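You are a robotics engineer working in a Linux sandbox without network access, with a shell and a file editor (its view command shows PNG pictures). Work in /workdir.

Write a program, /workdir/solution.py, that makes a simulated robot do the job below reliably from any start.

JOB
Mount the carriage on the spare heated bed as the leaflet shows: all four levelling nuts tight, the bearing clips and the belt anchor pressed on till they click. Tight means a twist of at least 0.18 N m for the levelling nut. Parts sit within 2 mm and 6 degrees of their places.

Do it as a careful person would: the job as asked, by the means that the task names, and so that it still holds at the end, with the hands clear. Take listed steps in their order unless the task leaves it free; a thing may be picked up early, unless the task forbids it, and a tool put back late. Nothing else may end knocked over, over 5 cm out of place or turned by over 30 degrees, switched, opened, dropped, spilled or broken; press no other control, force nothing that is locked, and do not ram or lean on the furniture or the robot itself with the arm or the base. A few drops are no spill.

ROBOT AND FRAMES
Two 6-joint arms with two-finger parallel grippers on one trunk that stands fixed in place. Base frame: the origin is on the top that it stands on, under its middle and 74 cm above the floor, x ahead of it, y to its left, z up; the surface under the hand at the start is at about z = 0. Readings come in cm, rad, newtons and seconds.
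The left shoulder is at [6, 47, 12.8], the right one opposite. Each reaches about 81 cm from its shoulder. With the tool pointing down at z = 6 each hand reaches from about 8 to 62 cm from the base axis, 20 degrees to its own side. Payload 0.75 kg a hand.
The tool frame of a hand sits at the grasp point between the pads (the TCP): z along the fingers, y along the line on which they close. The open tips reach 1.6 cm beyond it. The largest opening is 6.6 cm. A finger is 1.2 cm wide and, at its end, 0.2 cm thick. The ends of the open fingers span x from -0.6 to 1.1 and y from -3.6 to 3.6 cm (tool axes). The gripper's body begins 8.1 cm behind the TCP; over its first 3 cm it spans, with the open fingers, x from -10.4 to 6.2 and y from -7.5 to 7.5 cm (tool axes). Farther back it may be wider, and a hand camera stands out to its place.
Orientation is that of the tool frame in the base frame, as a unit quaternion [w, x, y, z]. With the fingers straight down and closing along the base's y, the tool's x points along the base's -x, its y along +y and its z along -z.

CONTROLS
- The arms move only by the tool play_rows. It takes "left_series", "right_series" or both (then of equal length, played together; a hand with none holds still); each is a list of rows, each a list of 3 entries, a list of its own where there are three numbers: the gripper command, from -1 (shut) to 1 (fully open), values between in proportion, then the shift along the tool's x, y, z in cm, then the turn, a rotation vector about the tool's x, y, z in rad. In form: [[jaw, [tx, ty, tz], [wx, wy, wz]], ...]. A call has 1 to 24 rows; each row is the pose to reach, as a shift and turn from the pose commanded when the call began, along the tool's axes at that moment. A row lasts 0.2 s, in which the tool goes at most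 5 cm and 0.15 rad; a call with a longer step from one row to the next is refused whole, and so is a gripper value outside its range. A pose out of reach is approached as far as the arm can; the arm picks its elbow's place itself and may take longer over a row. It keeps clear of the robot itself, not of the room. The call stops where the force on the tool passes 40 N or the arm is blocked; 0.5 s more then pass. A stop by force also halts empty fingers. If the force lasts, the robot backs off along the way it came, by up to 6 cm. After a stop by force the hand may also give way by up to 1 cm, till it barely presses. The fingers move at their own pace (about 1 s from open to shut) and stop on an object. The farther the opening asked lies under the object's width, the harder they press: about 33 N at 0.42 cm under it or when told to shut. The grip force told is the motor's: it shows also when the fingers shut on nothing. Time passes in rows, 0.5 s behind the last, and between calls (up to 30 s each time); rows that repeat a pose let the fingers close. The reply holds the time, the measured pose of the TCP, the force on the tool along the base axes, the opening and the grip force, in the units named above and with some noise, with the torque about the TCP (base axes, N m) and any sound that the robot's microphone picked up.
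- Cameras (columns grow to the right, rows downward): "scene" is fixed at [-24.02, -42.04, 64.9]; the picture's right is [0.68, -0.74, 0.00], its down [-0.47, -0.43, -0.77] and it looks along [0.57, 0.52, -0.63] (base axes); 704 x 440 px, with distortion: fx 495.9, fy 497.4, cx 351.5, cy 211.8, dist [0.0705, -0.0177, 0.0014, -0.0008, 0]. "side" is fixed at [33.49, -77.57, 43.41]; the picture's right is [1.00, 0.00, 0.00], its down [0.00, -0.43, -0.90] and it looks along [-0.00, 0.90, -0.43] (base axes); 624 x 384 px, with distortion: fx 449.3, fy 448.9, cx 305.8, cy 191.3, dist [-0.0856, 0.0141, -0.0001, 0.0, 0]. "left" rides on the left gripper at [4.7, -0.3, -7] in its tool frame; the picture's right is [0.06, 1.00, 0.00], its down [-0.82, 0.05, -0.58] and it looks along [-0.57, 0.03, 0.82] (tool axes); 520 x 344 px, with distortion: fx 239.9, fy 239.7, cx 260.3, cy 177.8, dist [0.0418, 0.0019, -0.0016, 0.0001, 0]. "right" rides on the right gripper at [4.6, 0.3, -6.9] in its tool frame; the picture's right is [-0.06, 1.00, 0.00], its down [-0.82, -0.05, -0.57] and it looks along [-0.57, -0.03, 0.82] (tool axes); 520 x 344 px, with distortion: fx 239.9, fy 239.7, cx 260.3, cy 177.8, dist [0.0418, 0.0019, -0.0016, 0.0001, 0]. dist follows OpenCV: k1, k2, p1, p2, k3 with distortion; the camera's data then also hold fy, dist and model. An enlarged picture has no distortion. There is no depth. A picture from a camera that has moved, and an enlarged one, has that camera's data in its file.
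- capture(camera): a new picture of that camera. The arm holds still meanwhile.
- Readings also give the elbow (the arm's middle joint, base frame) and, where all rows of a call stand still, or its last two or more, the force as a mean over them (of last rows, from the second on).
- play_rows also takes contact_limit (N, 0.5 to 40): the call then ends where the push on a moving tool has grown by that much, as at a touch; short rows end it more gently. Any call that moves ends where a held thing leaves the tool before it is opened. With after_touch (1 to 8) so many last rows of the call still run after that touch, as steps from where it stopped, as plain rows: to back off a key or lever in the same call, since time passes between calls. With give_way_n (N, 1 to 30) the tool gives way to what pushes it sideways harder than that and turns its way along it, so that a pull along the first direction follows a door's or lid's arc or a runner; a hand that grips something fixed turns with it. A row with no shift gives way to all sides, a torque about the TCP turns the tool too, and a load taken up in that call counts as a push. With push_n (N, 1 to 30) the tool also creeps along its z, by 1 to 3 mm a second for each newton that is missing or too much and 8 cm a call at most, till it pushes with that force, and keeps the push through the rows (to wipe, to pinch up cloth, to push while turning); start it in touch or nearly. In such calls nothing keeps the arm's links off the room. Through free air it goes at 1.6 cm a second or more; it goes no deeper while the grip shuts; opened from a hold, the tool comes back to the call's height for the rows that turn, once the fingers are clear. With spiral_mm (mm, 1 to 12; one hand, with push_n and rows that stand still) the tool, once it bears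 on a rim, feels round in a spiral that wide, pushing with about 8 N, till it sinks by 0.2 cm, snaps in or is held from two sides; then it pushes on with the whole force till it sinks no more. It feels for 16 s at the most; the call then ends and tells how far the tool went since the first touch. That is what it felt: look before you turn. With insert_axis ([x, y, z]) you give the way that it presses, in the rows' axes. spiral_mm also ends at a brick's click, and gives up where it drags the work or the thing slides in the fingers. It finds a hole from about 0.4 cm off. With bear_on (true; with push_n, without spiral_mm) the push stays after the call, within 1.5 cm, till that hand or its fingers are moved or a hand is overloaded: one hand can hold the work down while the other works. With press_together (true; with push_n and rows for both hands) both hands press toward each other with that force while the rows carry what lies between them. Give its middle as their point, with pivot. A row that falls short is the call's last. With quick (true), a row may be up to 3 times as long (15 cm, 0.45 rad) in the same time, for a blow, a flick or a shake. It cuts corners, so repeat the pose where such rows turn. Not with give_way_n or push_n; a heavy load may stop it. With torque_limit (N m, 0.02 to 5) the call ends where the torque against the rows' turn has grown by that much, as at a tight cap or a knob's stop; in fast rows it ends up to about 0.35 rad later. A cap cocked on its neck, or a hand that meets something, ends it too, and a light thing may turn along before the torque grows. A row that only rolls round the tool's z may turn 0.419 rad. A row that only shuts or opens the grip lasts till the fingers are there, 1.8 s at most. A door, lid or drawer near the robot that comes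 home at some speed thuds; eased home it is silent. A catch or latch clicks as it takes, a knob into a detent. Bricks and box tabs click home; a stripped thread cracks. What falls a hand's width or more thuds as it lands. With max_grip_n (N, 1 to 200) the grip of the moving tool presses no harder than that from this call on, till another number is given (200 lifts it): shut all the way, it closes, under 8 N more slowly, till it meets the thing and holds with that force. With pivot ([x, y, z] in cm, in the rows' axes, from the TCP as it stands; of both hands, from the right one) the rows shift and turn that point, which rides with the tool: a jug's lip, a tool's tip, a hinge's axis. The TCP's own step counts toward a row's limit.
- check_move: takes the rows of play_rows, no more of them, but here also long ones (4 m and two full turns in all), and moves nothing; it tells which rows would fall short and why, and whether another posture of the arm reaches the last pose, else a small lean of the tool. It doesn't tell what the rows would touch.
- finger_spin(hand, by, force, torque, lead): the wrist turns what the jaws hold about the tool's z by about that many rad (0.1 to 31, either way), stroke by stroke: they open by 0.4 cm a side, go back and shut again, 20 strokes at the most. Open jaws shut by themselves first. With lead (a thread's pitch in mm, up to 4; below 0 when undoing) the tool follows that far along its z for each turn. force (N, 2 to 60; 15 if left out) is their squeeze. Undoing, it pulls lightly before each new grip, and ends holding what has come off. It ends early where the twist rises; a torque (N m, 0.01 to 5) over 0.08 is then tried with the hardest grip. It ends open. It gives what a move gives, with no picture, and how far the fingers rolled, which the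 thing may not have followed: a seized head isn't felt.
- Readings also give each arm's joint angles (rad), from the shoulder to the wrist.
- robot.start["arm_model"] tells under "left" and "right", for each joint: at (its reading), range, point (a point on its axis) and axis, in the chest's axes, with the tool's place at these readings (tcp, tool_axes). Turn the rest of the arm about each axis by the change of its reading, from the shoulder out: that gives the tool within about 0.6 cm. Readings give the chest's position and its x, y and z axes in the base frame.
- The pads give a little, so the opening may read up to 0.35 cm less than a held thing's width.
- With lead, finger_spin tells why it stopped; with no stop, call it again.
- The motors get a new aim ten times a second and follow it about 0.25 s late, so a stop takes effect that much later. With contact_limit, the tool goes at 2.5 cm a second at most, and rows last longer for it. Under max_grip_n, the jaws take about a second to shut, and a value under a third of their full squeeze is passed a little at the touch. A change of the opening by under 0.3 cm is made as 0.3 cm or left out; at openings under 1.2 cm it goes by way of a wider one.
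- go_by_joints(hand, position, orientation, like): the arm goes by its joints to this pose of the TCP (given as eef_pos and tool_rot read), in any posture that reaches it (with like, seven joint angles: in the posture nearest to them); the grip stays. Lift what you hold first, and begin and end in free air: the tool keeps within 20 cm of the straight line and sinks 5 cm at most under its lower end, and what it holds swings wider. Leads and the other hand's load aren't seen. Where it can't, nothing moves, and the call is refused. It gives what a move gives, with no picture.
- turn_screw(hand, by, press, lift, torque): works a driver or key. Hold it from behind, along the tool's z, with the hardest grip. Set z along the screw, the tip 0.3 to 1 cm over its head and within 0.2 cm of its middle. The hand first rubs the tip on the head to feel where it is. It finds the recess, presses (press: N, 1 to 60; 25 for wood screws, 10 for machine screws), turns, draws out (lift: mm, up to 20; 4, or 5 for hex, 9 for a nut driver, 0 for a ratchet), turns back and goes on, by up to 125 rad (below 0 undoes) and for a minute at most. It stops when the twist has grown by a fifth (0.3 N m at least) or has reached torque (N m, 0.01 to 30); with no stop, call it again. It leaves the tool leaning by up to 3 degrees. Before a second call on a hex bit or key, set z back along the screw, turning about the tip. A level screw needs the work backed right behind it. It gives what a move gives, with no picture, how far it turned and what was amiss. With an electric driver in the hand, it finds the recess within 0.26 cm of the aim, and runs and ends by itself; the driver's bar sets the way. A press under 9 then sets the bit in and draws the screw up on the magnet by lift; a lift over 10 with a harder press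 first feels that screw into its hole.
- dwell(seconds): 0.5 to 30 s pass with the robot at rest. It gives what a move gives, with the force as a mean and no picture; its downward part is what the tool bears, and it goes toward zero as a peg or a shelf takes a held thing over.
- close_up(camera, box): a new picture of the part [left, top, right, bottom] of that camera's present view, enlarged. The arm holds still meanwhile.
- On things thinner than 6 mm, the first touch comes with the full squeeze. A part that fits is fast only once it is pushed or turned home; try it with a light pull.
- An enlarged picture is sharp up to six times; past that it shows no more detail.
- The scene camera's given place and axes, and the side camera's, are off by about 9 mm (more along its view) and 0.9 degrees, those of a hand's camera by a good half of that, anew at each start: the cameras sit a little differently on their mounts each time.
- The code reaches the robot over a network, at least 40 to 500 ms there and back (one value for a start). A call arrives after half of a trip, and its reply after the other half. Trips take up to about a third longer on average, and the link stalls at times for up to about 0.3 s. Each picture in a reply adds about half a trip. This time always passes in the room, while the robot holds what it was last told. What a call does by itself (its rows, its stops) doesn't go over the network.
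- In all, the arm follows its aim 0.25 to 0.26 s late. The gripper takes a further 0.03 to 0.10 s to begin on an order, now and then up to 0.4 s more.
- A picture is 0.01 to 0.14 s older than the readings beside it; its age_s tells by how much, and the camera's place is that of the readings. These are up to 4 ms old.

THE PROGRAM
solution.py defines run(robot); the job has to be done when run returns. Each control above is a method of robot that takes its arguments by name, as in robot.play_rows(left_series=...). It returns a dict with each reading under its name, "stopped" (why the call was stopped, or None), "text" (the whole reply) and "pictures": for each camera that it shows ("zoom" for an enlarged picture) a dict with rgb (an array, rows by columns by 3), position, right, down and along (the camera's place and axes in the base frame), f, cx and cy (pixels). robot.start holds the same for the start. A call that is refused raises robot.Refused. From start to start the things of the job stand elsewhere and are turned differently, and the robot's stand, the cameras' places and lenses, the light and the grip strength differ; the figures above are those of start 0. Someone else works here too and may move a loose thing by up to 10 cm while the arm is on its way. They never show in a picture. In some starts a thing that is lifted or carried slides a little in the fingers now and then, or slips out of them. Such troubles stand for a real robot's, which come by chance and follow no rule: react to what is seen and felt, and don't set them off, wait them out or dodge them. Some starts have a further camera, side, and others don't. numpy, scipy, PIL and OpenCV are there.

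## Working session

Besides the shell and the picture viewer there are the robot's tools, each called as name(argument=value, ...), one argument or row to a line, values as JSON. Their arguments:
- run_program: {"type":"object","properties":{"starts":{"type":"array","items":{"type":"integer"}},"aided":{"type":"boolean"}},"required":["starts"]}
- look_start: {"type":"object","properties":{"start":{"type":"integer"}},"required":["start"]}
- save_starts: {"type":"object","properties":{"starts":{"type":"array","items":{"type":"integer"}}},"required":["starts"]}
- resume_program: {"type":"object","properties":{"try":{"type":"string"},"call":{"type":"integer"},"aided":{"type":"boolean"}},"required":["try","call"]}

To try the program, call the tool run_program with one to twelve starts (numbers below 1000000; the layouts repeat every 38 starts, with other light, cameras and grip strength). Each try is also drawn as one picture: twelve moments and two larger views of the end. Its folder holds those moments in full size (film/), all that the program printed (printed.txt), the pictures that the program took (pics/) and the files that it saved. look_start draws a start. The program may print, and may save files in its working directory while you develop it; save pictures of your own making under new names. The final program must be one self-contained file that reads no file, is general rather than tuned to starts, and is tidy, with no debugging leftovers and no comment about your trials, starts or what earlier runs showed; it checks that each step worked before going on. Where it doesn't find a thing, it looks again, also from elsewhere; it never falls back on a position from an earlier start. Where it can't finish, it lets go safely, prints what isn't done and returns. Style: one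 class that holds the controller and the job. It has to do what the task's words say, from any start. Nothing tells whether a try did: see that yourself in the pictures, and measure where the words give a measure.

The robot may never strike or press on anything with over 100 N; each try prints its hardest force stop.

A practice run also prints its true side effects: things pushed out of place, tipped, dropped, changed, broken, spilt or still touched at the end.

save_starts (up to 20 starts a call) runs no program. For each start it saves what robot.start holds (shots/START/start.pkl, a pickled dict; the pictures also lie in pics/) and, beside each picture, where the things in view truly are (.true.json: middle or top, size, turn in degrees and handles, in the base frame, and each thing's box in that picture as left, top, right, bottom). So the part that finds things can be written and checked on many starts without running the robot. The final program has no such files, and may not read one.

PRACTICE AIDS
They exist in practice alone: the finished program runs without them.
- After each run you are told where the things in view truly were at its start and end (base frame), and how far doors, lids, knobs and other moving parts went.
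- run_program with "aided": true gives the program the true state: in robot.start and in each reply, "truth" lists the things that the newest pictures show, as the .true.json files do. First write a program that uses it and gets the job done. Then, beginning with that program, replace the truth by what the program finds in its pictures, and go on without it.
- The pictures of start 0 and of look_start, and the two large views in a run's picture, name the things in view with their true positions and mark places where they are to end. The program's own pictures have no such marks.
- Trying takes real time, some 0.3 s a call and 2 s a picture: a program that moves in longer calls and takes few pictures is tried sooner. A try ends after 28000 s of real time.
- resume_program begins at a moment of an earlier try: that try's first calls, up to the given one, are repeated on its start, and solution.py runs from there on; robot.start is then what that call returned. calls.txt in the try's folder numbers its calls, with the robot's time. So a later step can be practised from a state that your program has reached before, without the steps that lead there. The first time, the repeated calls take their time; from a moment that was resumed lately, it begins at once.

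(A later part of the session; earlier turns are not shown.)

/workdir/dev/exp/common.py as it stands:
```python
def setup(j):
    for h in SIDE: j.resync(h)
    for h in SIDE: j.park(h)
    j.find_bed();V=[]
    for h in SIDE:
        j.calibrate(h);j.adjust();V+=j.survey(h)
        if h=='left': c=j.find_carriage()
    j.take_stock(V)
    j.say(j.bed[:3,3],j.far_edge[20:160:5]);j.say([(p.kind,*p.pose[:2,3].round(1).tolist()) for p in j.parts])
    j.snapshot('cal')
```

run_program(
  starts=[49,53,54,55,57,58,59,61,62,63,94,89],
)

```text
start 49: the program ran to its end; ended at 2881 s after 1490 calls; force stops 0; side effects: none; picture: runs/042_start49/film.png
truly, at the start (base frame, cm): bed carriage middle [27.1, 41.3, 1.9], turned -15.0 degrees; silicone spacer middle [10.6, -15.0, 0.9], turned 44.0 degrees; linear bearing middle [47.7, -5.1, 0.7], turned -42.0 degrees; silicone spacer middle [17.0, 11.7, 0.9], turned -125.0 degrees; linear bearing middle [45.2, 16.9, 0.7], turned -16.0 degrees; silicone spacer middle [20.8, -8.3, 0.9], turned 23.0 degrees; linear bearing middle [11.9, 11.1, 0.7], turned 4.0 degrees; silicone spacer middle [15.9, -25.3, 0.9], turned -140.0 degrees; linear bearing middle [50.3, -18.7, 0.7], turned -97.0 degrees; levelling nut middle [45.9, 6.7, 0.5], turned -98.0 degrees; levelling nut middle [38.5, -12.4, 0.5], turned 77.0 degrees; levelling nut middle [15.3, 2.1, 0.5], turned 21.0 degrees; levelling nut middle [41.5, -2.6, 0.5], turned -2.0 degrees; bearing clip middle [53.1, -25.0, 1.0], turned -92.0 degrees; bearing clip middle [41.9, -18.6, 1.0], turned -19.0 degrees; bearing clip middle [24.1, -27.1, 1.0], turned 121.0 degrees
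truly, at the end (base frame, cm): bed carriage middle [29.8, 13.1, 3.5], turned -90.0 degrees; silicone spacer middle [22.2, 3.1, 2.0], turned 38.0 degrees; linear bearing middle [33.1, 18.4, 4.0], turned -90.0 degrees; silicone spacer middle [22.2, 23.0, 2.0], turned -84.0 degrees; linear bearing middle [26.3, 18.4, 4.0], turned 90.0 degrees; silicone spacer middle [37.2, 23.1, 2.0], turned -10.0 degrees; linear bearing middle [33.1, 8.0, 4.0], turned 89.0 degrees; silicone spacer middle [37.2, 3.1, 2.0], turned -127.0 degrees; linear bearing middle [26.3, 7.9, 4.0], turned -90.0 degrees; levelling nut middle [22.2, 23.1, 3.8], turned -130.0 degrees; levelling nut middle [22.2, 3.1, 3.8], turned 48.0 degrees; levelling nut middle [37.2, 3.1, 3.8], turned 176.0 degrees; levelling nut middle [37.2, 23.1, 3.8], turned -94.0 degrees; bearing clip middle [26.4, 7.9, 4.3], turned 90.0 degrees; bearing clip middle [33.2, 18.3, 4.3], turned -90.0 degrees; bearing clip middle [33.2, 7.9, 4.3], turned 90.0 degrees
press None stops None

start 53: the program ran to its end; ended at 2637 s after 1621 calls; force stops 0; side effects: none; picture: runs/042_start53/film.png
truly, at the start (base frame, cm): bed carriage middle [41.7, 32.7, 1.8], turned -175.0 degrees; silicone spacer middle [41.4, -18.8, 0.9], turned -46.0 degrees; linear bearing middle [42.3, -24.4, 0.7], turned 51.0 degrees; silicone spacer middle [25.0, -11.5, 0.9], turned 174.0 degrees; linear bearing middle [21.3, -6.6, 0.7], turned -148.0 degrees; silicone spacer middle [21.7, 19.9, 0.9], turned 51.0 degrees; linear bearing middle [59.0, -17.2, 0.7], turned 50.0 degrees; silicone spacer middle [52.5, -25.8, 0.9], turned -66.0 degrees; linear bearing middle [28.4, -8.3, 0.7], turned -9.0 degrees; levelling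 nut middle [49.8, -7.4, 0.5], turned -45.0 degrees; levelling nut middle [51.9, -0.1, 0.5], turned -65.0 degrees; levelling nut middle [52.0, 8.5, 0.5], turned 110.0 degrees; levelling nut middle [43.8, -10.8, 0.5], turned 95.0 degrees; bearing clip middle [30.2, -29.7, 1.0], turned 57.0 degrees; bearing clip middle [22.3, -20.3, 1.0], turned 40.0 degrees; bearing clip middle [15.5, 15.6, 1.0], turned -160.0 degrees
truly, at the end (base frame, cm): bed carriage middle [34.7, 8.0, 3.5], turned 90.0 degrees; silicone spacer middle [42.2, -2.0, 2.0], turned -3.0 degrees; linear bearing middle [31.3, 2.8, 4.0], turned 90.0 degrees; silicone spacer middle [27.2, -2.0, 2.0], turned 172.0 degrees; linear bearing middle [38.1, 2.8, 4.0], turned 90.0 degrees; silicone spacer middle [27.3, 17.9, 2.0], turned 53.0 degrees; linear bearing middle [38.1, 13.2, 4.1], turned 90.0 degrees; silicone spacer middle [42.3, 17.9, 2.0], turned -55.0 degrees; linear bearing middle [31.3, 13.3, 4.0], turned 90.0 degrees; levelling nut middle [27.2, -2.0, 3.8], turned -57.0 degrees; levelling nut middle [42.2, 18.0, 3.8], turned 171.0 degrees; levelling nut middle [27.2, 18.0, 3.8], turned 81.0 degrees; levelling nut middle [42.2, -2.0, 3.8], turned 92.0 degrees; bearing clip middle [38.1, 13.2, 4.3], turned 90.0 degrees; bearing clip middle [31.3, 2.8, 4.3], turned -90.0 degrees; bearing clip middle [38.1, 2.8, 4.3], turned 90.0 degrees
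press None stops None

start 54: the program ran to its end; ended at 2588 s after 1509 calls; force stops 1, the hardest at 40 N; side effects: none; picture: runs/042_start54/film.png
truly, at the start (base frame, cm): bed carriage middle [29.4, 36.9, 1.6], turned -4.0 degrees; silicone spacer middle [49.2, 6.2, 0.9], turned 170.0 degrees; linear bearing middle [51.9, 10.7, 0.7], turned 96.0 degrees; silicone spacer middle [16.8, 12.5, 0.9], turned 142.0 degrees; linear bearing middle [19.8, -7.0, 0.7], turned -88.0 degrees; silicone spacer middle [21.6, 17.2, 0.9], turned 40.0 degrees; linear bearing middle [28.3, -14.6, 0.7], turned -75.0 degrees; silicone spacer middle [50.6, -31.4, 0.9], turned 91.0 degrees; linear bearing middle [50.8, -9.2, 0.7], turned 176.0 degrees; levelling nut middle [14.0, -27.5, 0.5], turned -6.0 degrees; levelling nut middle [51.7, 17.1, 0.5], turned 7.0 degrees; levelling nut middle [49.7, -18.2, 0.5], turned 123.0 degrees; levelling nut middle [43.6, -10.8, 0.5], turned 15.0 degrees; bearing clip middle [24.0, -31.3, 1.0], turned 40.0 degrees; bearing clip middle [12.5, -13.2, 1.0], turned 34.0 degrees; bearing clip middle [55.4, -19.8, 1.0], turned -32.0 degrees
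truly, at the end (base frame, cm): bed carriage middle [34.7, 8.2, 3.5], turned -90.0 degrees; silicone spacer middle [42.2, 18.1, 2.0], turned 96.0 degrees; linear bearing middle [31.3, 13.4, 4.0], turned 90.0 degrees; silicone spacer middle [27.2, 18.1, 2.0], turned 143.0 degrees; linear bearing middle [38.1, 3.0, 4.0], turned 90.0 degrees; silicone spacer middle [27.2, -1.9, 2.0], turned 158.0 degrees; linear bearing middle [31.3, 3.0, 4.0], turned -90.0 degrees; silicone spacer middle [42.2, -1.9, 2.0], turned 156.0 degrees; linear bearing middle [38.1, 13.4, 4.0], turned -90.0 degrees; levelling nut middle [42.2, 18.1, 3.8], turned -96.0 degrees; levelling nut middle [27.2, 18.1, 3.8], turned -42.0 degrees; levelling nut middle [27.2, -1.9, 3.8], turned 100.0 degrees; levelling nut middle [42.2, -1.9, 3.8], turned 2.0 degrees; bearing clip middle [31.3, 13.4, 4.3], turned -90.0 degrees; bearing clip middle [38.1, 3.0, 4.3], turned -90.0 degrees; bearing clip middle [31.3, 3.0, 4.3], turned 90.0 degrees
press None stops 1, the hardest at 40 N

start 55: the program ran to its end; ended at 2509 s after 1597 calls; force stops 0; side effects: none; picture: runs/042_start55/film.png
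truly, at the start (base frame, cm): bed carriage middle [30.6, 46.7, 1.8], turned -147.0 degrees; silicone spacer middle [49.4, -0.9, 0.9], turned -156.0 degrees; linear bearing middle [24.7, -26.6, 0.7], turned -130.0 degrees; silicone spacer middle [33.9, -2.9, 0.9], turned 115.0 degrees; linear bearing middle [46.0, 3.3, 0.7], turned 180.0 degrees; silicone spacer middle [11.2, -18.7, 0.9], turned 9.0 degrees; linear bearing middle [21.9, -21.3, 0.7], turned 165.0 degrees; silicone spacer middle [44.3, -12.7, 0.9], turned -113.0 degrees; linear bearing middle [53.4, -19.8, 0.7], turned 168.0 degrees; levelling nut middle [39.7, -3.1, 0.5], turned -79.0 degrees; levelling nut middle [22.5, -5.2, 0.5], turned -150.0 degrees; levelling nut middle [37.9, -15.4, 0.5], turned 1.0 degrees; levelling nut middle [44.4, 11.2, 0.5], turned -165.0 degrees; bearing clip middle [47.4, 21.8, 1.0], turned -15.0 degrees; bearing clip middle [59.0, -12.9, 1.0], turned 35.0 degrees; bearing clip middle [38.2, -10.5, 1.0], turned 134.0 degrees
truly, at the end (base frame, cm): bed carriage middle [29.7, 13.1, 3.5], turned 90.0 degrees; silicone spacer middle [22.2, 23.1, 2.0], turned 8.0 degrees; linear bearing middle [26.3, 18.4, 4.0], turned -90.0 degrees; silicone spacer middle [37.3, 3.0, 2.0], turned 139.0 degrees; linear bearing middle [33.0, 8.0, 4.0], turned -90.0 degrees; silicone spacer middle [22.2, 3.0, 2.0], turned -8.0 degrees; linear bearing middle [33.0, 18.4, 4.0], turned -90.0 degrees; silicone spacer middle [37.2, 23.0, 2.0], turned -135.0 degrees; linear bearing middle [26.2, 7.9, 4.0], turned -90.0 degrees; levelling nut middle [37.2, 23.1, 3.8], turned 133.0 degrees; levelling nut middle [22.2, 23.1, 3.8], turned -163.0 degrees; levelling nut middle [22.2, 3.1,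 3.8], turned -13.0 degrees; levelling nut middle [37.2, 3.1, 3.8], turned 43.0 degrees; bearing clip middle [26.3, 18.3, 4.3], turned 90.0 degrees; bearing clip middle [33.1, 18.3, 4.3], turned 90.0 degrees; bearing clip middle [26.3, 7.9, 4.3], turned -90.0 degrees
press None stops None

start 57: the program ran to its end; ended at 2603 s after 1681 calls; force stops 0; side effects: none; picture: runs/042_start57/film.png
truly, at the start (base frame, cm): bed carriage middle [39.7, 41.3, 1.8], turned 70.0 degrees; silicone spacer middle [7.3, -21.5, 0.9], turned -152.0 degrees; linear bearing middle [18.6, -13.9, 0.7], turned -106.0 degrees; silicone spacer middle [43.1, -25.3, 0.9], turned 154.0 degrees; linear bearing middle [53.4, -8.0, 0.7], turned -134.0 degrees; silicone spacer middle [30.4, -18.8, 0.9], turned 88.0 degrees; linear bearing middle [42.0, -29.2, 0.7], turned 77.0 degrees; silicone spacer middle [19.7, 13.9, 0.9], turned -145.0 degrees; linear bearing middle [48.3, 6.4, 0.7], turned -6.0 degrees; levelling nut middle [14.9, 3.9, 0.5], turned -150.0 degrees; levelling nut middle [29.6, -12.0, 0.5], turned 63.0 degrees; levelling nut middle [51.3, -13.8, 0.5], turned 143.0 degrees; levelling nut middle [50.7, 0.4, 0.5], turned -38.0 degrees; bearing clip middle [44.9, -17.9, 1.0], turned 102.0 degrees; bearing clip middle [21.5, 2.6, 1.0], turned 10.0 degrees; bearing clip middle [14.3, -28.0, 1.0], turned 146.0 degrees
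truly, at the end (base frame, cm): bed carriage middle [34.7, 8.1, 3.5], turned 90.0 degrees; silicone spacer middle [42.2, 18.0, 2.0], turned 127.0 degrees; linear bearing middle [38.1, 2.9, 4.0], turned -90.0 degrees; silicone spacer middle [42.2, -2.0, 2.0], turned -157.0 degrees; linear bearing middle [38.1, 13.2, 4.0], turned -90.0 degrees; silicone spacer middle [27.2, -2.0, 2.0], turned 95.0 degrees; linear bearing middle [31.3, 2.9, 4.0], turned 90.0 degrees; silicone spacer middle [27.2, 18.0, 2.0], turned -126.0 degrees; linear bearing middle [31.3, 13.3, 4.0], turned -90.0 degrees; levelling nut middle [42.2, -2.0, 3.8], turned -178.0 degrees; levelling nut middle [27.2, 18.0, 3.8], turned 60.0 degrees; levelling nut middle [27.2, -2.0, 3.8], turned 124.0 degrees; levelling nut middle [42.2, 18.0, 3.8], turned 158.0 degrees; bearing clip middle [38.1, 13.3, 4.3], turned 90.0 degrees; bearing clip middle [38.1, 2.9, 4.3], turned -90.0 degrees; bearing clip middle [31.3, 13.3, 4.3], turned -90.0 degrees
press None stops None

start 58: the program ran to its end; ended at 2586 s after 1646 calls; force stops 0; side effects: none; picture: runs/042_start58/film.png
truly, at the start (base frame, cm): bed carriage middle [26.9, 38.3, 1.7], turned -120.0 degrees; silicone spacer middle [18.2, -21.9, 0.9], turned -116.0 degrees; linear bearing middle [16.2, 2.8, 0.7], turned 64.0 degrees; silicone spacer middle [43.8, -24.3, 0.9], turned -161.0 degrees; linear bearing middle [51.9, 10.8, 0.7], turned -84.0 degrees; silicone spacer middle [17.8, -2.9, 0.9], turned -94.0 degrees; linear bearing middle [39.9, -7.3, 0.7], turned 102.0 degrees; silicone spacer middle [57.3, -21.3, 0.9], turned 112.0 degrees; linear bearing middle [24.4, -21.5, 0.7], turned -91.0 degrees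; levelling nut middle [29.5, -22.6, 0.5], turned 95.0 degrees; levelling nut middle [46.1, -8.4, 0.5], turned 101.0 degrees; levelling nut middle [51.0, 4.7, 0.5], turned 8.0 degrees; levelling nut middle [48.2, -19.0, 0.5], turned -8.0 degrees; bearing clip middle [20.7, 12.1, 1.0], turned -127.0 degrees; bearing clip middle [52.5, -11.7, 1.0], turned 118.0 degrees; bearing clip middle [51.8, -31.1, 1.0], turned 145.0 degrees
truly, at the end (base frame, cm): bed carriage middle [34.7, 8.1, 3.5], turned 90.0 degrees; silicone spacer middle [27.2, 18.1, 2.0], turned -21.0 degrees; linear bearing middle [38.0, 3.0, 4.0], turned -90.0 degrees; silicone spacer middle [27.2, -2.0, 2.0], turned -128.0 degrees; linear bearing middle [31.3, 13.4, 4.0], turned -90.0 degrees; silicone spacer middle [42.2, -1.9, 2.0], turned -68.0 degrees; linear bearing middle [38.1, 13.4, 4.0], turned 90.0 degrees; linear bearing middle [31.3, 2.9, 4.0], turned -90.0 degrees; levelling nut middle [27.2, -1.9, 3.8], turned 70.0 degrees; levelling nut middle [42.2, -1.9, 3.8], turned 106.0 degrees; levelling nut middle [27.2, 18.1, 3.8], turned -30.0 degrees; levelling nut middle [42.2, 18.1, 3.8], turned -19.0 degrees; bearing clip middle [38.1, 13.3, 4.3], turned -90.0 degrees; bearing clip middle [31.3, 2.9, 4.3], turned 90.0 degrees; bearing clip middle [31.3, 13.3, 4.3], turned -90.0 degrees; bearing clip middle [38.1, 2.9, 4.3], turned 90.0 degrees
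press None stops None

start 59: the program ran to its end; ended at 2385 s after 1566 calls; force stops 0; side effects: none; picture: runs/042_start59/film.png
truly, at the start (base frame, cm): bed carriage middle [40.1, 55.3, 1.5], turned -99.0 degrees; silicone spacer middle [22.0, 2.0, 0.9], turned -3.0 degrees; linear bearing middle [38.5, 2.1, 0.7], turned -134.0 degrees; silicone spacer middle [19.9, -14.4, 0.9], turned 162.0 degrees; linear bearing middle [29.6, -3.6, 0.7], turned -146.0 degrees; silicone spacer middle [34.4, -22.9, 0.9], turned 93.0 degrees; linear bearing middle [5.7, 5.5, 0.7], turned -142.0 degrees; silicone spacer middle [49.4, -8.7, 0.9], turned 173.0 degrees; linear bearing middle [44.6, -21.1, 0.7], turned 50.0 degrees; levelling nut middle [51.5, 12.1, 0.5], turned -66.0 degrees; levelling nut middle [52.6, 1.6, 0.5], turned 132.0 degrees; levelling nut middle [50.4, 33.5, 0.5], turned 39.0 degrees; levelling nut middle [7.4, -8.0, 0.5], turned 27.0 degrees; bearing clip middle [22.3, 34.0, 1.0], turned 26.0 degrees; bearing clip middle [61.3, -14.1, 1.0], turned -154.0 degrees; bearing clip middle [47.3, -2.5, 1.0], turned 93.0 degrees
truly, at the end (base frame, cm): bed carriage middle [34.8, 18.0, 3.5], turned -90.0 degrees; silicone spacer middle [42.2, 8.1, 2.0], turned -173.0 degrees; linear bearing middle [38.1, 12.8, 4.0], turned 89.0 degrees; silicone spacer middle [27.3, 28.0, 2.0], turned -173.0 degrees; linear bearing middle [31.3, 23.3, 4.0], turned -90.0 degrees; linear bearing middle [38.2, 23.2, 4.0], turned -90.0 degrees; linear bearing middle [31.3, 12.8, 4.0], turned -91.0 degrees; levelling nut middle [27.2, 8.1, 3.8], turned -10.0 degrees; levelling nut middle [42.2, 28.1, 3.8], turned 90.0 degrees; levelling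 nut middle [42.2, 8.1, 3.8], turned 174.0 degrees; levelling nut middle [27.2, 28.1, 3.8], turned -62.0 degrees; bearing clip middle [31.4, 23.2, 4.3], turned 90.0 degrees; bearing clip middle [38.2, 23.2, 4.3], turned 90.0 degrees; bearing clip middle [31.3, 12.8, 4.3], turned -90.0 degrees; bearing clip middle [38.1, 12.8, 4.3], turned -90.0 degrees; belt anchor middle [34.8, 18.0, 4.4], turned -90.0 degrees
press None stops None

start 61: the program ran to its end; ended at 2722 s after 1700 calls; force stops 1, the hardest at 40 N; side effects: none; picture: runs/042_start61/film.png
truly, at the start (base frame, cm): bed carriage middle [43.3, 42.1, 1.7], turned 97.0 degrees; silicone spacer middle [27.7, 23.4, 0.9], turned 27.0 degrees; linear bearing middle [23.7, 13.7, 0.7], turned 16.0 degrees; silicone spacer middle [55.0, -0.1, 0.9], turned 11.0 degrees; linear bearing middle [44.1, -30.5, 0.7], turned -62.0 degrees; silicone spacer middle [29.8, -21.0, 0.9], turned -101.0 degrees; linear bearing middle [16.1, 6.7, 0.7], turned 26.0 degrees; silicone spacer middle [20.3, -20.5, 0.9], turned 31.0 degrees; linear bearing middle [47.4, -14.8, 0.7], turned 59.0 degrees; levelling nut middle [53.0, -19.5, 0.5], turned -70.0 degrees; levelling nut middle [49.1, 13.5, 0.5], turned 94.0 degrees; levelling nut middle [49.5, -8.2, 0.5], turned 139.0 degrees; levelling nut middle [25.7, -11.1, 0.5], turned 178.0 degrees; bearing clip middle [42.3, -22.5, 1.0], turned 1.0 degrees; bearing clip middle [19.7, -24.5, 1.0], turned 20.0 degrees; bearing clip middle [47.3, -20.4, 1.0], turned 83.0 degrees
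truly, at the end (base frame, cm): bed carriage middle [34.7, 8.0, 3.5], turned 90.0 degrees; silicone spacer middle [27.2, 18.1, 2.0], turned 38.0 degrees; linear bearing middle [31.3, 13.3, 4.0], turned -90.0 degrees; silicone spacer middle [42.3, 18.0, 2.0], turned -3.0 degrees; linear bearing middle [38.1, 13.3, 4.0], turned 90.0 degrees; silicone spacer middle [27.2, -2.0, 2.0], turned -98.0 degrees; linear bearing middle [38.0, 2.8, 4.0], turned -90.0 degrees; silicone spacer middle [42.2, -2.0, 2.0], turned 67.0 degrees; linear bearing middle [31.3, 2.8, 4.0], turned 90.0 degrees; levelling nut middle [42.2, 18.0, 3.8], turned -115.0 degrees; levelling nut middle [27.2, 18.0, 3.8], turned 13.0 degrees; levelling nut middle [42.2, -2.0, 3.8], turned 143.0 degrees; levelling nut middle [27.2, -2.0, 3.8], turned 134.0 degrees; bearing clip middle [38.1, 13.2, 4.3], turned -90.0 degrees; bearing clip middle [31.3, 2.8, 4.3], turned -90.0 degrees; bearing clip middle [38.1, 2.8, 4.3], turned 90.0 degrees
press None stops 1, the hardest at 40 N

start 62: the program ran to its end; ended at 2642 s after 1564 calls; force stops 0; side effects: none; picture: runs/042_start62/film.png
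truly, at the start (base frame, cm): bed carriage middle [33.2, 36.3, 1.8], turned -82.0 degrees; silicone spacer middle [45.5, -6.3, 0.9], turned 44.0 degrees; linear bearing middle [10.1, -5.9, 0.7], turned 12.0 degrees; silicone spacer middle [20.0, -36.7, 0.9], turned 151.0 degrees; linear bearing middle [48.5, -10.7, 0.7], turned 72.0 degrees; silicone spacer middle [15.1, 5.0, 0.9], turned -147.0 degrees; linear bearing middle [16.8, -2.6, 0.7], turned 53.0 degrees; silicone spacer middle [41.6, -27.0, 0.9], turned 49.0 degrees; linear bearing middle [19.9, -9.1, 0.7], turned -36.0 degrees; levelling nut middle [62.7, -25.8, 0.5], turned -1.0 degrees; levelling nut middle [46.9, -19.9, 0.5], turned -113.0 degrees; levelling nut middle [46.8, -27.3, 0.5], turned -66.0 degrees; levelling nut middle [19.4, -17.7, 0.5], turned 119.0 degrees; bearing clip middle [49.5, 2.3, 1.0], turned 8.0 degrees; bearing clip middle [47.6, 18.3, 1.0], turned -169.0 degrees; bearing clip middle [60.4, -30.5, 1.0], turned 150.0 degrees
truly, at the end (base frame, cm): bed carriage middle [34.7, 8.1, 3.5], turned -90.0 degrees; silicone spacer middle [42.3, 18.0, 2.0], turned -7.0 degrees; linear bearing middle [31.3, 13.3, 4.0], turned -90.0 degrees; silicone spacer middle [27.3, -1.9, 2.0], turned 173.0 degrees; linear bearing middle [38.1, 13.3, 4.0], turned 90.0 degrees; silicone spacer middle [27.3, 18.0, 2.0], turned -158.0 degrees; linear bearing middle [38.1, 2.8, 4.0], turned -90.0 degrees; silicone spacer middle [42.3, -2.0, 2.0], turned 113.0 degrees; linear bearing middle [31.3, 2.8, 4.0], turned -90.0 degrees; levelling nut middle [42.2, 18.0, 3.8], turned 138.0 degrees; levelling nut middle [27.2, -2.0, 3.8], turned -134.0 degrees; levelling nut middle [42.2, -2.0, 3.8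], turned -51.0 degrees; levelling nut middle [27.2, 18.0, 3.8], turned -45.0 degrees; bearing clip middle [38.1, 13.3, 4.3], turned -90.0 degrees; bearing clip middle [31.3, 2.9, 4.3], turned -90.0 degrees; bearing clip middle [31.3, 13.3, 4.3], turned 89.0 degrees
press None stops None

start 63: the program ran to its end; ended at 2415 s after 1561 calls; force stops 0; side effects: none; picture: runs/042_start63/film.png
truly, at the start (base frame, cm): bed carriage middle [29.8, 36.0, 1.7], turned 41.0 degrees; silicone spacer middle [51.5, -11.6, 0.9], turned -169.0 degrees; linear bearing middle [15.9, -12.2, 0.7], turned -88.0 degrees; silicone spacer middle [31.4, -30.4, 0.9], turned -53.0 degrees; linear bearing middle [48.6, -26.6, 0.7], turned -70.0 degrees; silicone spacer middle [48.3, 5.5, 0.9], turned 93.0 degrees; linear bearing middle [36.4, -22.2, 1.1], turned -87.0 degrees; silicone spacer middle [35.3, -31.0, 0.9], turned -62.0 degrees; linear bearing middle [19.1, 0.2, 0.7], turned -65.0 degrees; levelling nut middle [27.9, -15.8, 0.5], turned 95.0 degrees; levelling nut middle [18.2, -24.5, 0.5], turned -49.0 degrees; levelling nut middle [24.6, -21.7, 0.5], turned -91.0 degrees; levelling nut middle [55.0, -24.0, 0.5], turned 35.0 degrees; bearing clip middle [53.5, 3.4, 1.0], turned 31.0 degrees; bearing clip middle [21.4, -7.7, 1.0], turned 33.0 degrees; bearing clip middle [48.6, -4.7, 1.0], turned 31.0 degrees
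truly, at the end (base frame, cm): bed carriage middle [34.7, 8.0, 3.5], turned -90.0 degrees; silicone spacer middle [42.2, 18.0, 2.0], turned 171.0 degrees; linear bearing middle [31.2, 13.3, 4.0], turned -90.0 degrees; silicone spacer middle [27.3, -2.0, 2.0], turned -14.0 degrees; linear bearing middle [38.0, 13.2, 4.0], turned -90.0 degrees; silicone spacer middle [27.2, 18.0, 2.0], turned 98.0 degrees; linear bearing middle [31.2, 2.8, 4.0], turned -90.0 degrees; silicone spacer middle [42.3, -2.0, 2.0], turned -9.0 degrees; linear bearing middle [38.0, 2.8, 4.0], turned 90.0 degrees; levelling nut middle [27.2, -2.0, 3.8], turned 62.0 degrees; levelling nut middle [42.2, -2.0, 3.8], turned -98.0 degrees; levelling nut middle [42.2, 18.0, 3.8], turned -138.0 degrees; levelling nut middle [27.2, 18.0, 3.8], turned 58.0 degrees; bearing clip middle [38.1, 13.2, 4.3], turned -90.0 degrees; bearing clip middle [38.1, 2.8, 4.3], turned -90.0 degrees; bearing clip middle [31.3, 2.8, 4.3], turned 90.0 degrees
press None stops None

start 94: the program ran to its end; ended at 2492 s after 1459 calls; force stops 1, the hardest at 40 N; side effects: none; picture: runs/042_start94/film.png
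truly, at the start (base frame, cm): bed carriage middle [30.1, 41.5, 1.8], turned -139.0 degrees; silicone spacer middle [14.0, 0.4, 0.9], turned 163.0 degrees; linear bearing middle [49.0, 14.3, 0.7], turned -92.0 degrees; silicone spacer middle [17.9, 0.7, 0.9], turned -2.0 degrees; linear bearing middle [22.5, -19.6, 0.7], turned 73.0 degrees; silicone spacer middle [22.9, -28.2, 0.9], turned -115.0 degrees; linear bearing middle [59.7, -13.0, 0.7], turned -78.0 degrees; silicone spacer middle [48.3, -29.7, 0.9], turned -87.0 degrees; linear bearing middle [30.0, -12.3, 0.7], turned -83.0 degrees; levelling nut middle [38.7, -7.7, 0.5], turned -90.0 degrees; levelling nut middle [45.0, -10.5, 0.5], turned 150.0 degrees; levelling nut middle [46.6, -19.7, 0.5], turned -140.0 degrees; levelling nut middle [52.0, 1.4, 0.5], turned -24.0 degrees; bearing clip middle [28.3, -22.4, 1.0], turned -43.0 degrees; bearing clip middle [53.6, -16.7, 1.0], turned -132.0 degrees; bearing clip middle [11.1, 7.1, 1.0], turned -146.0 degrees
truly, at the end (base frame, cm): bed carriage middle [34.7, 8.1, 3.5], turned -90.0 degrees; silicone spacer middle [27.3, -2.0, 2.0], turned 140.0 degrees; linear bearing middle [38.0, 3.0, 4.0], turned 90.0 degrees; silicone spacer middle [27.2, 18.1, 2.0], turned 8.0 degrees; linear bearing middle [31.2, 2.9, 4.0], turned 90.0 degrees; silicone spacer middle [42.2, -2.0, 2.0], turned -82.0 degrees; linear bearing middle [38.0, 13.3, 4.0], turned -90.0 degrees; linear bearing middle [31.3, 13.3, 4.0], turned -90.0 degrees; levelling nut middle [27.2, -1.9, 3.8], turned -123.0 degrees; levelling nut middle [27.2, 18.1, 3.8], turned 165.0 degrees; levelling nut middle [42.2, -1.9, 3.8], turned -122.0 degrees; levelling nut middle [42.2, 18.1,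 3.8], turned -68.0 degrees; bearing clip middle [38.1, 2.9, 4.3], turned -90.0 degrees; bearing clip middle [31.3, 2.9, 4.3], turned -90.0 degrees; bearing clip middle [38.1, 13.3, 4.3], turned 90.0 degrees; bearing clip middle [31.3, 13.3, 4.3], turned 90.0 degrees
press None stops 1, the hardest at 40 N

start 89: the program ran to its end; ended at 3007 s after 1658 calls; force stops 0; side effects: none; picture: runs/042_start89/film.png
truly, at the start (base frame, cm): bed carriage middle [25.1, 36.4, 1.5], turned 76.0 degrees; silicone spacer middle [51.8, 3.1, 0.9], turned 178.0 degrees; linear bearing middle [21.1, 15.2, 0.7], turned 141.0 degrees; silicone spacer middle [36.8, -33.3, 0.9], turned -143.0 degrees; linear bearing middle [46.7, -2.1, 0.7], turned 106.0 degrees; silicone spacer middle [42.4, -23.1, 0.9], turned -4.0 degrees; linear bearing middle [47.3, 3.0, 0.7], turned 130.0 degrees; silicone spacer middle [25.5, -9.1, 0.9], turned 115.0 degrees; linear bearing middle [56.0, -16.0, 0.7], turned -153.0 degrees; levelling nut middle [55.4, -24.2, 0.5], turned 176.0 degrees; levelling nut middle [48.7, -20.0, 0.5], turned -110.0 degrees; levelling nut middle [51.3, 9.2, 0.5], turned -73.0 degrees; levelling nut middle [47.8, -10.2, 0.5], turned -74.0 degrees; bearing clip middle [19.9, -26.2, 1.0], turned 25.0 degrees; bearing clip middle [30.0, -19.3, 1.0], turned -136.0 degrees; bearing clip middle [53.0, -3.8, 1.0], turned 162.0 degrees
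truly, at the end (base frame, cm): bed carriage middle [34.8, 8.0, 3.9], turned 89.0 degrees; silicone spacer middle [42.4, 17.8, 2.6], turned 100.0 degrees; linear bearing middle [38.0, 2.8, 4.6], turned -91.0 degrees; silicone spacer middle [42.2, -2.1, 2.7], turned -68.0 degrees; linear bearing middle [38.1, 13.1, 4.5], turned 95.0 degrees; silicone spacer middle [27.2, -2.0, 2.2], turned 37.0 degrees; linear bearing middle [31.4, 13.3, 4.3], turned 89.0 degrees; silicone spacer middle [27.4, 18.0, 2.0], turned 158.0 degrees; linear bearing middle [31.3, 2.9, 4.3], turned -91.0 degrees; levelling nut middle [27.3, 18.0, 3.8], turned -144.0 degrees; levelling nut middle [27.1, -2.0, 4.0], turned -111.0 degrees; levelling nut middle [42.3, 17.9, 4.4], turned 162.0 degrees; levelling nut middle [42.1, -2.1, 4.5], turned -60.0 degrees; bearing clip middle [38.1, 2.8, 4.8], turned -91.0 degrees; bearing clip middle [31.3, 2.9, 4.5], turned 89.0 degrees; bearing clip middle [38.2, 13.2, 4.7], turned 89.0 degrees
press None stops None
```

```bash
cd /workdir; cat > dev/sum.sh <<'E'
#!/bin/bash
for d in /workdir/runs/$(printf %03d $1)_start*; do
 echo "## ${d##*/} fitted $(grep -c '== fitted' $d/dev.txt) snaps $(grep -c "heard.: .snap" $d/dev.txt) $(grep -v '^press' $d/printed.txt | head -3)"
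 grep 'missed\|ASTRAY\|AMISS\|SET ASIDE\|SLIP\|SEARCH\|NO ROOM\|NOTE\|found \|Error' $d/dev.txt | grep -v "heard.: .snap'}" | cut -c1-${2:-150}
done
E
chmod +x dev/sum.sh; dev/sum.sh 42
```

```text
## 042_start49 fitted 18 snaps 5 
## 042_start53 fitted 18 snaps 5 
[269 409s] SET ASIDE spacer
## 042_start54 fitted 18 snaps 5 
[125 247s] NOTE play_rows {'stopped': 'stopped in row 1 (left hand): the force on the tool passed its limit at 40 N (the readings are from after the s
[495 820s] NOTE play_rows {'stopped': 'stopped in row 11 (right hand): the held thing left the tool; the commanded pose is now the measured one'}
[514 857s] NOTE play_rows {'stopped': 'stopped in row 11 (right hand): the held thing left the tool; the commanded pose is now the measured one'}
## 042_start55 fitted 18 snaps 5 
[1180 1898s] SET ASIDE clip
## 042_start57 fitted 18 snaps 5 
[1370 2134s] SET ASIDE clip
## 042_start58 fitted 18 snaps 5 
[1426 2248s] SEARCH clip
## 042_start59 fitted 18 snaps 5 
[687 1103s] missed 0.0 3.350281450874549
[993 1592s] SEARCH bearing
[1137 1826s] NOTE play_rows {'left hand out of reach, approached as far as the arm can': "row 9 (row 9: the arm would meet the robot's body; short by 
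## 042_start61 fitted 18 snaps 5 
[143 263s] NOTE play_rows {'stopped': 'stopped in row 1 (left hand): the force on the tool passed its limit at 40 N (the readings are from after the s
## 042_start62 fitted 18 snaps 5 
[1343 2303s] ASTRAY [-0.3   0.46 -0.09]
## 042_start63 fitted 18 snaps 5 
## 042_start89 fitted 18 snaps 5 
[497 909s] ASTRAY [-0.23 -0.53 -0.04]
[798 1496s] NOTE play_rows {'stopped': 'stopped in row 2 (left hand): the held thing left the tool; the commanded pose is now the measured one'}
[1128 2094s] AMISS bearing
[1140 2114s] SET ASIDE bearing
[1198 2202s] AMISS bearing
[1207 2218s] SET ASIDE bearing
## 042_start94 fitted 18 snaps 5 
[160 297s] NOTE play_rows {'stopped': 'stopped in row 1 (right hand): the force on the tool passed its limit at 40 N (the readings are from after the 
[521 896s] NOTE play_rows {'stopped': 'stopped in row 2 (left hand): the held thing left the tool; the commanded pose is now the measured one'}
```

```bash
cd /workdir; ls; wc -l src/*.py; cat mk.sh; cat clean.sh; ls runs | tail -20
```

```text
clean.sh
dev
mk.sh
pics
runs
shots
solution.py
src
src_036
src_040
start0
v
  171 src/a_geometry.py
  165 src/b_shapes.py
  388 src/c_vision.py
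  442 src/d_control.py
   83 src/e_find.py
  298 src/f_handle.py
  236 src/g_place.py
 1783 total
#!/bin/bash
cd /workdir; cat src/[a-z]_*.py > dev/job.py; cat dev/job.py dev/trailer.py dev/exp/common.py dev/exp/$1.py > solution.py; python -c "import ast;ast.parse(open('solution.py').read())"; wc -l dev/job.py
#!/bin/bash
cd /workdir; cat src/[a-z]_*.py | grep -v '^ *self\.say(' > solution.py
printf '\n\ndef run(robot):\n    Assembler(robot).work()\n' >> solution.py
python -c "import solution" && wc -l solution.py; grep -n 'say\|traceback' solution.py
040_start84
040_start86
040_start88
040_start89
040_start94
040_start98
041_start0
041_start1
042_start49
042_start53
042_start54
042_start55
042_start57
042_start58
042_start59
042_start61
042_start62
042_start63
042_start89
042_start94
```

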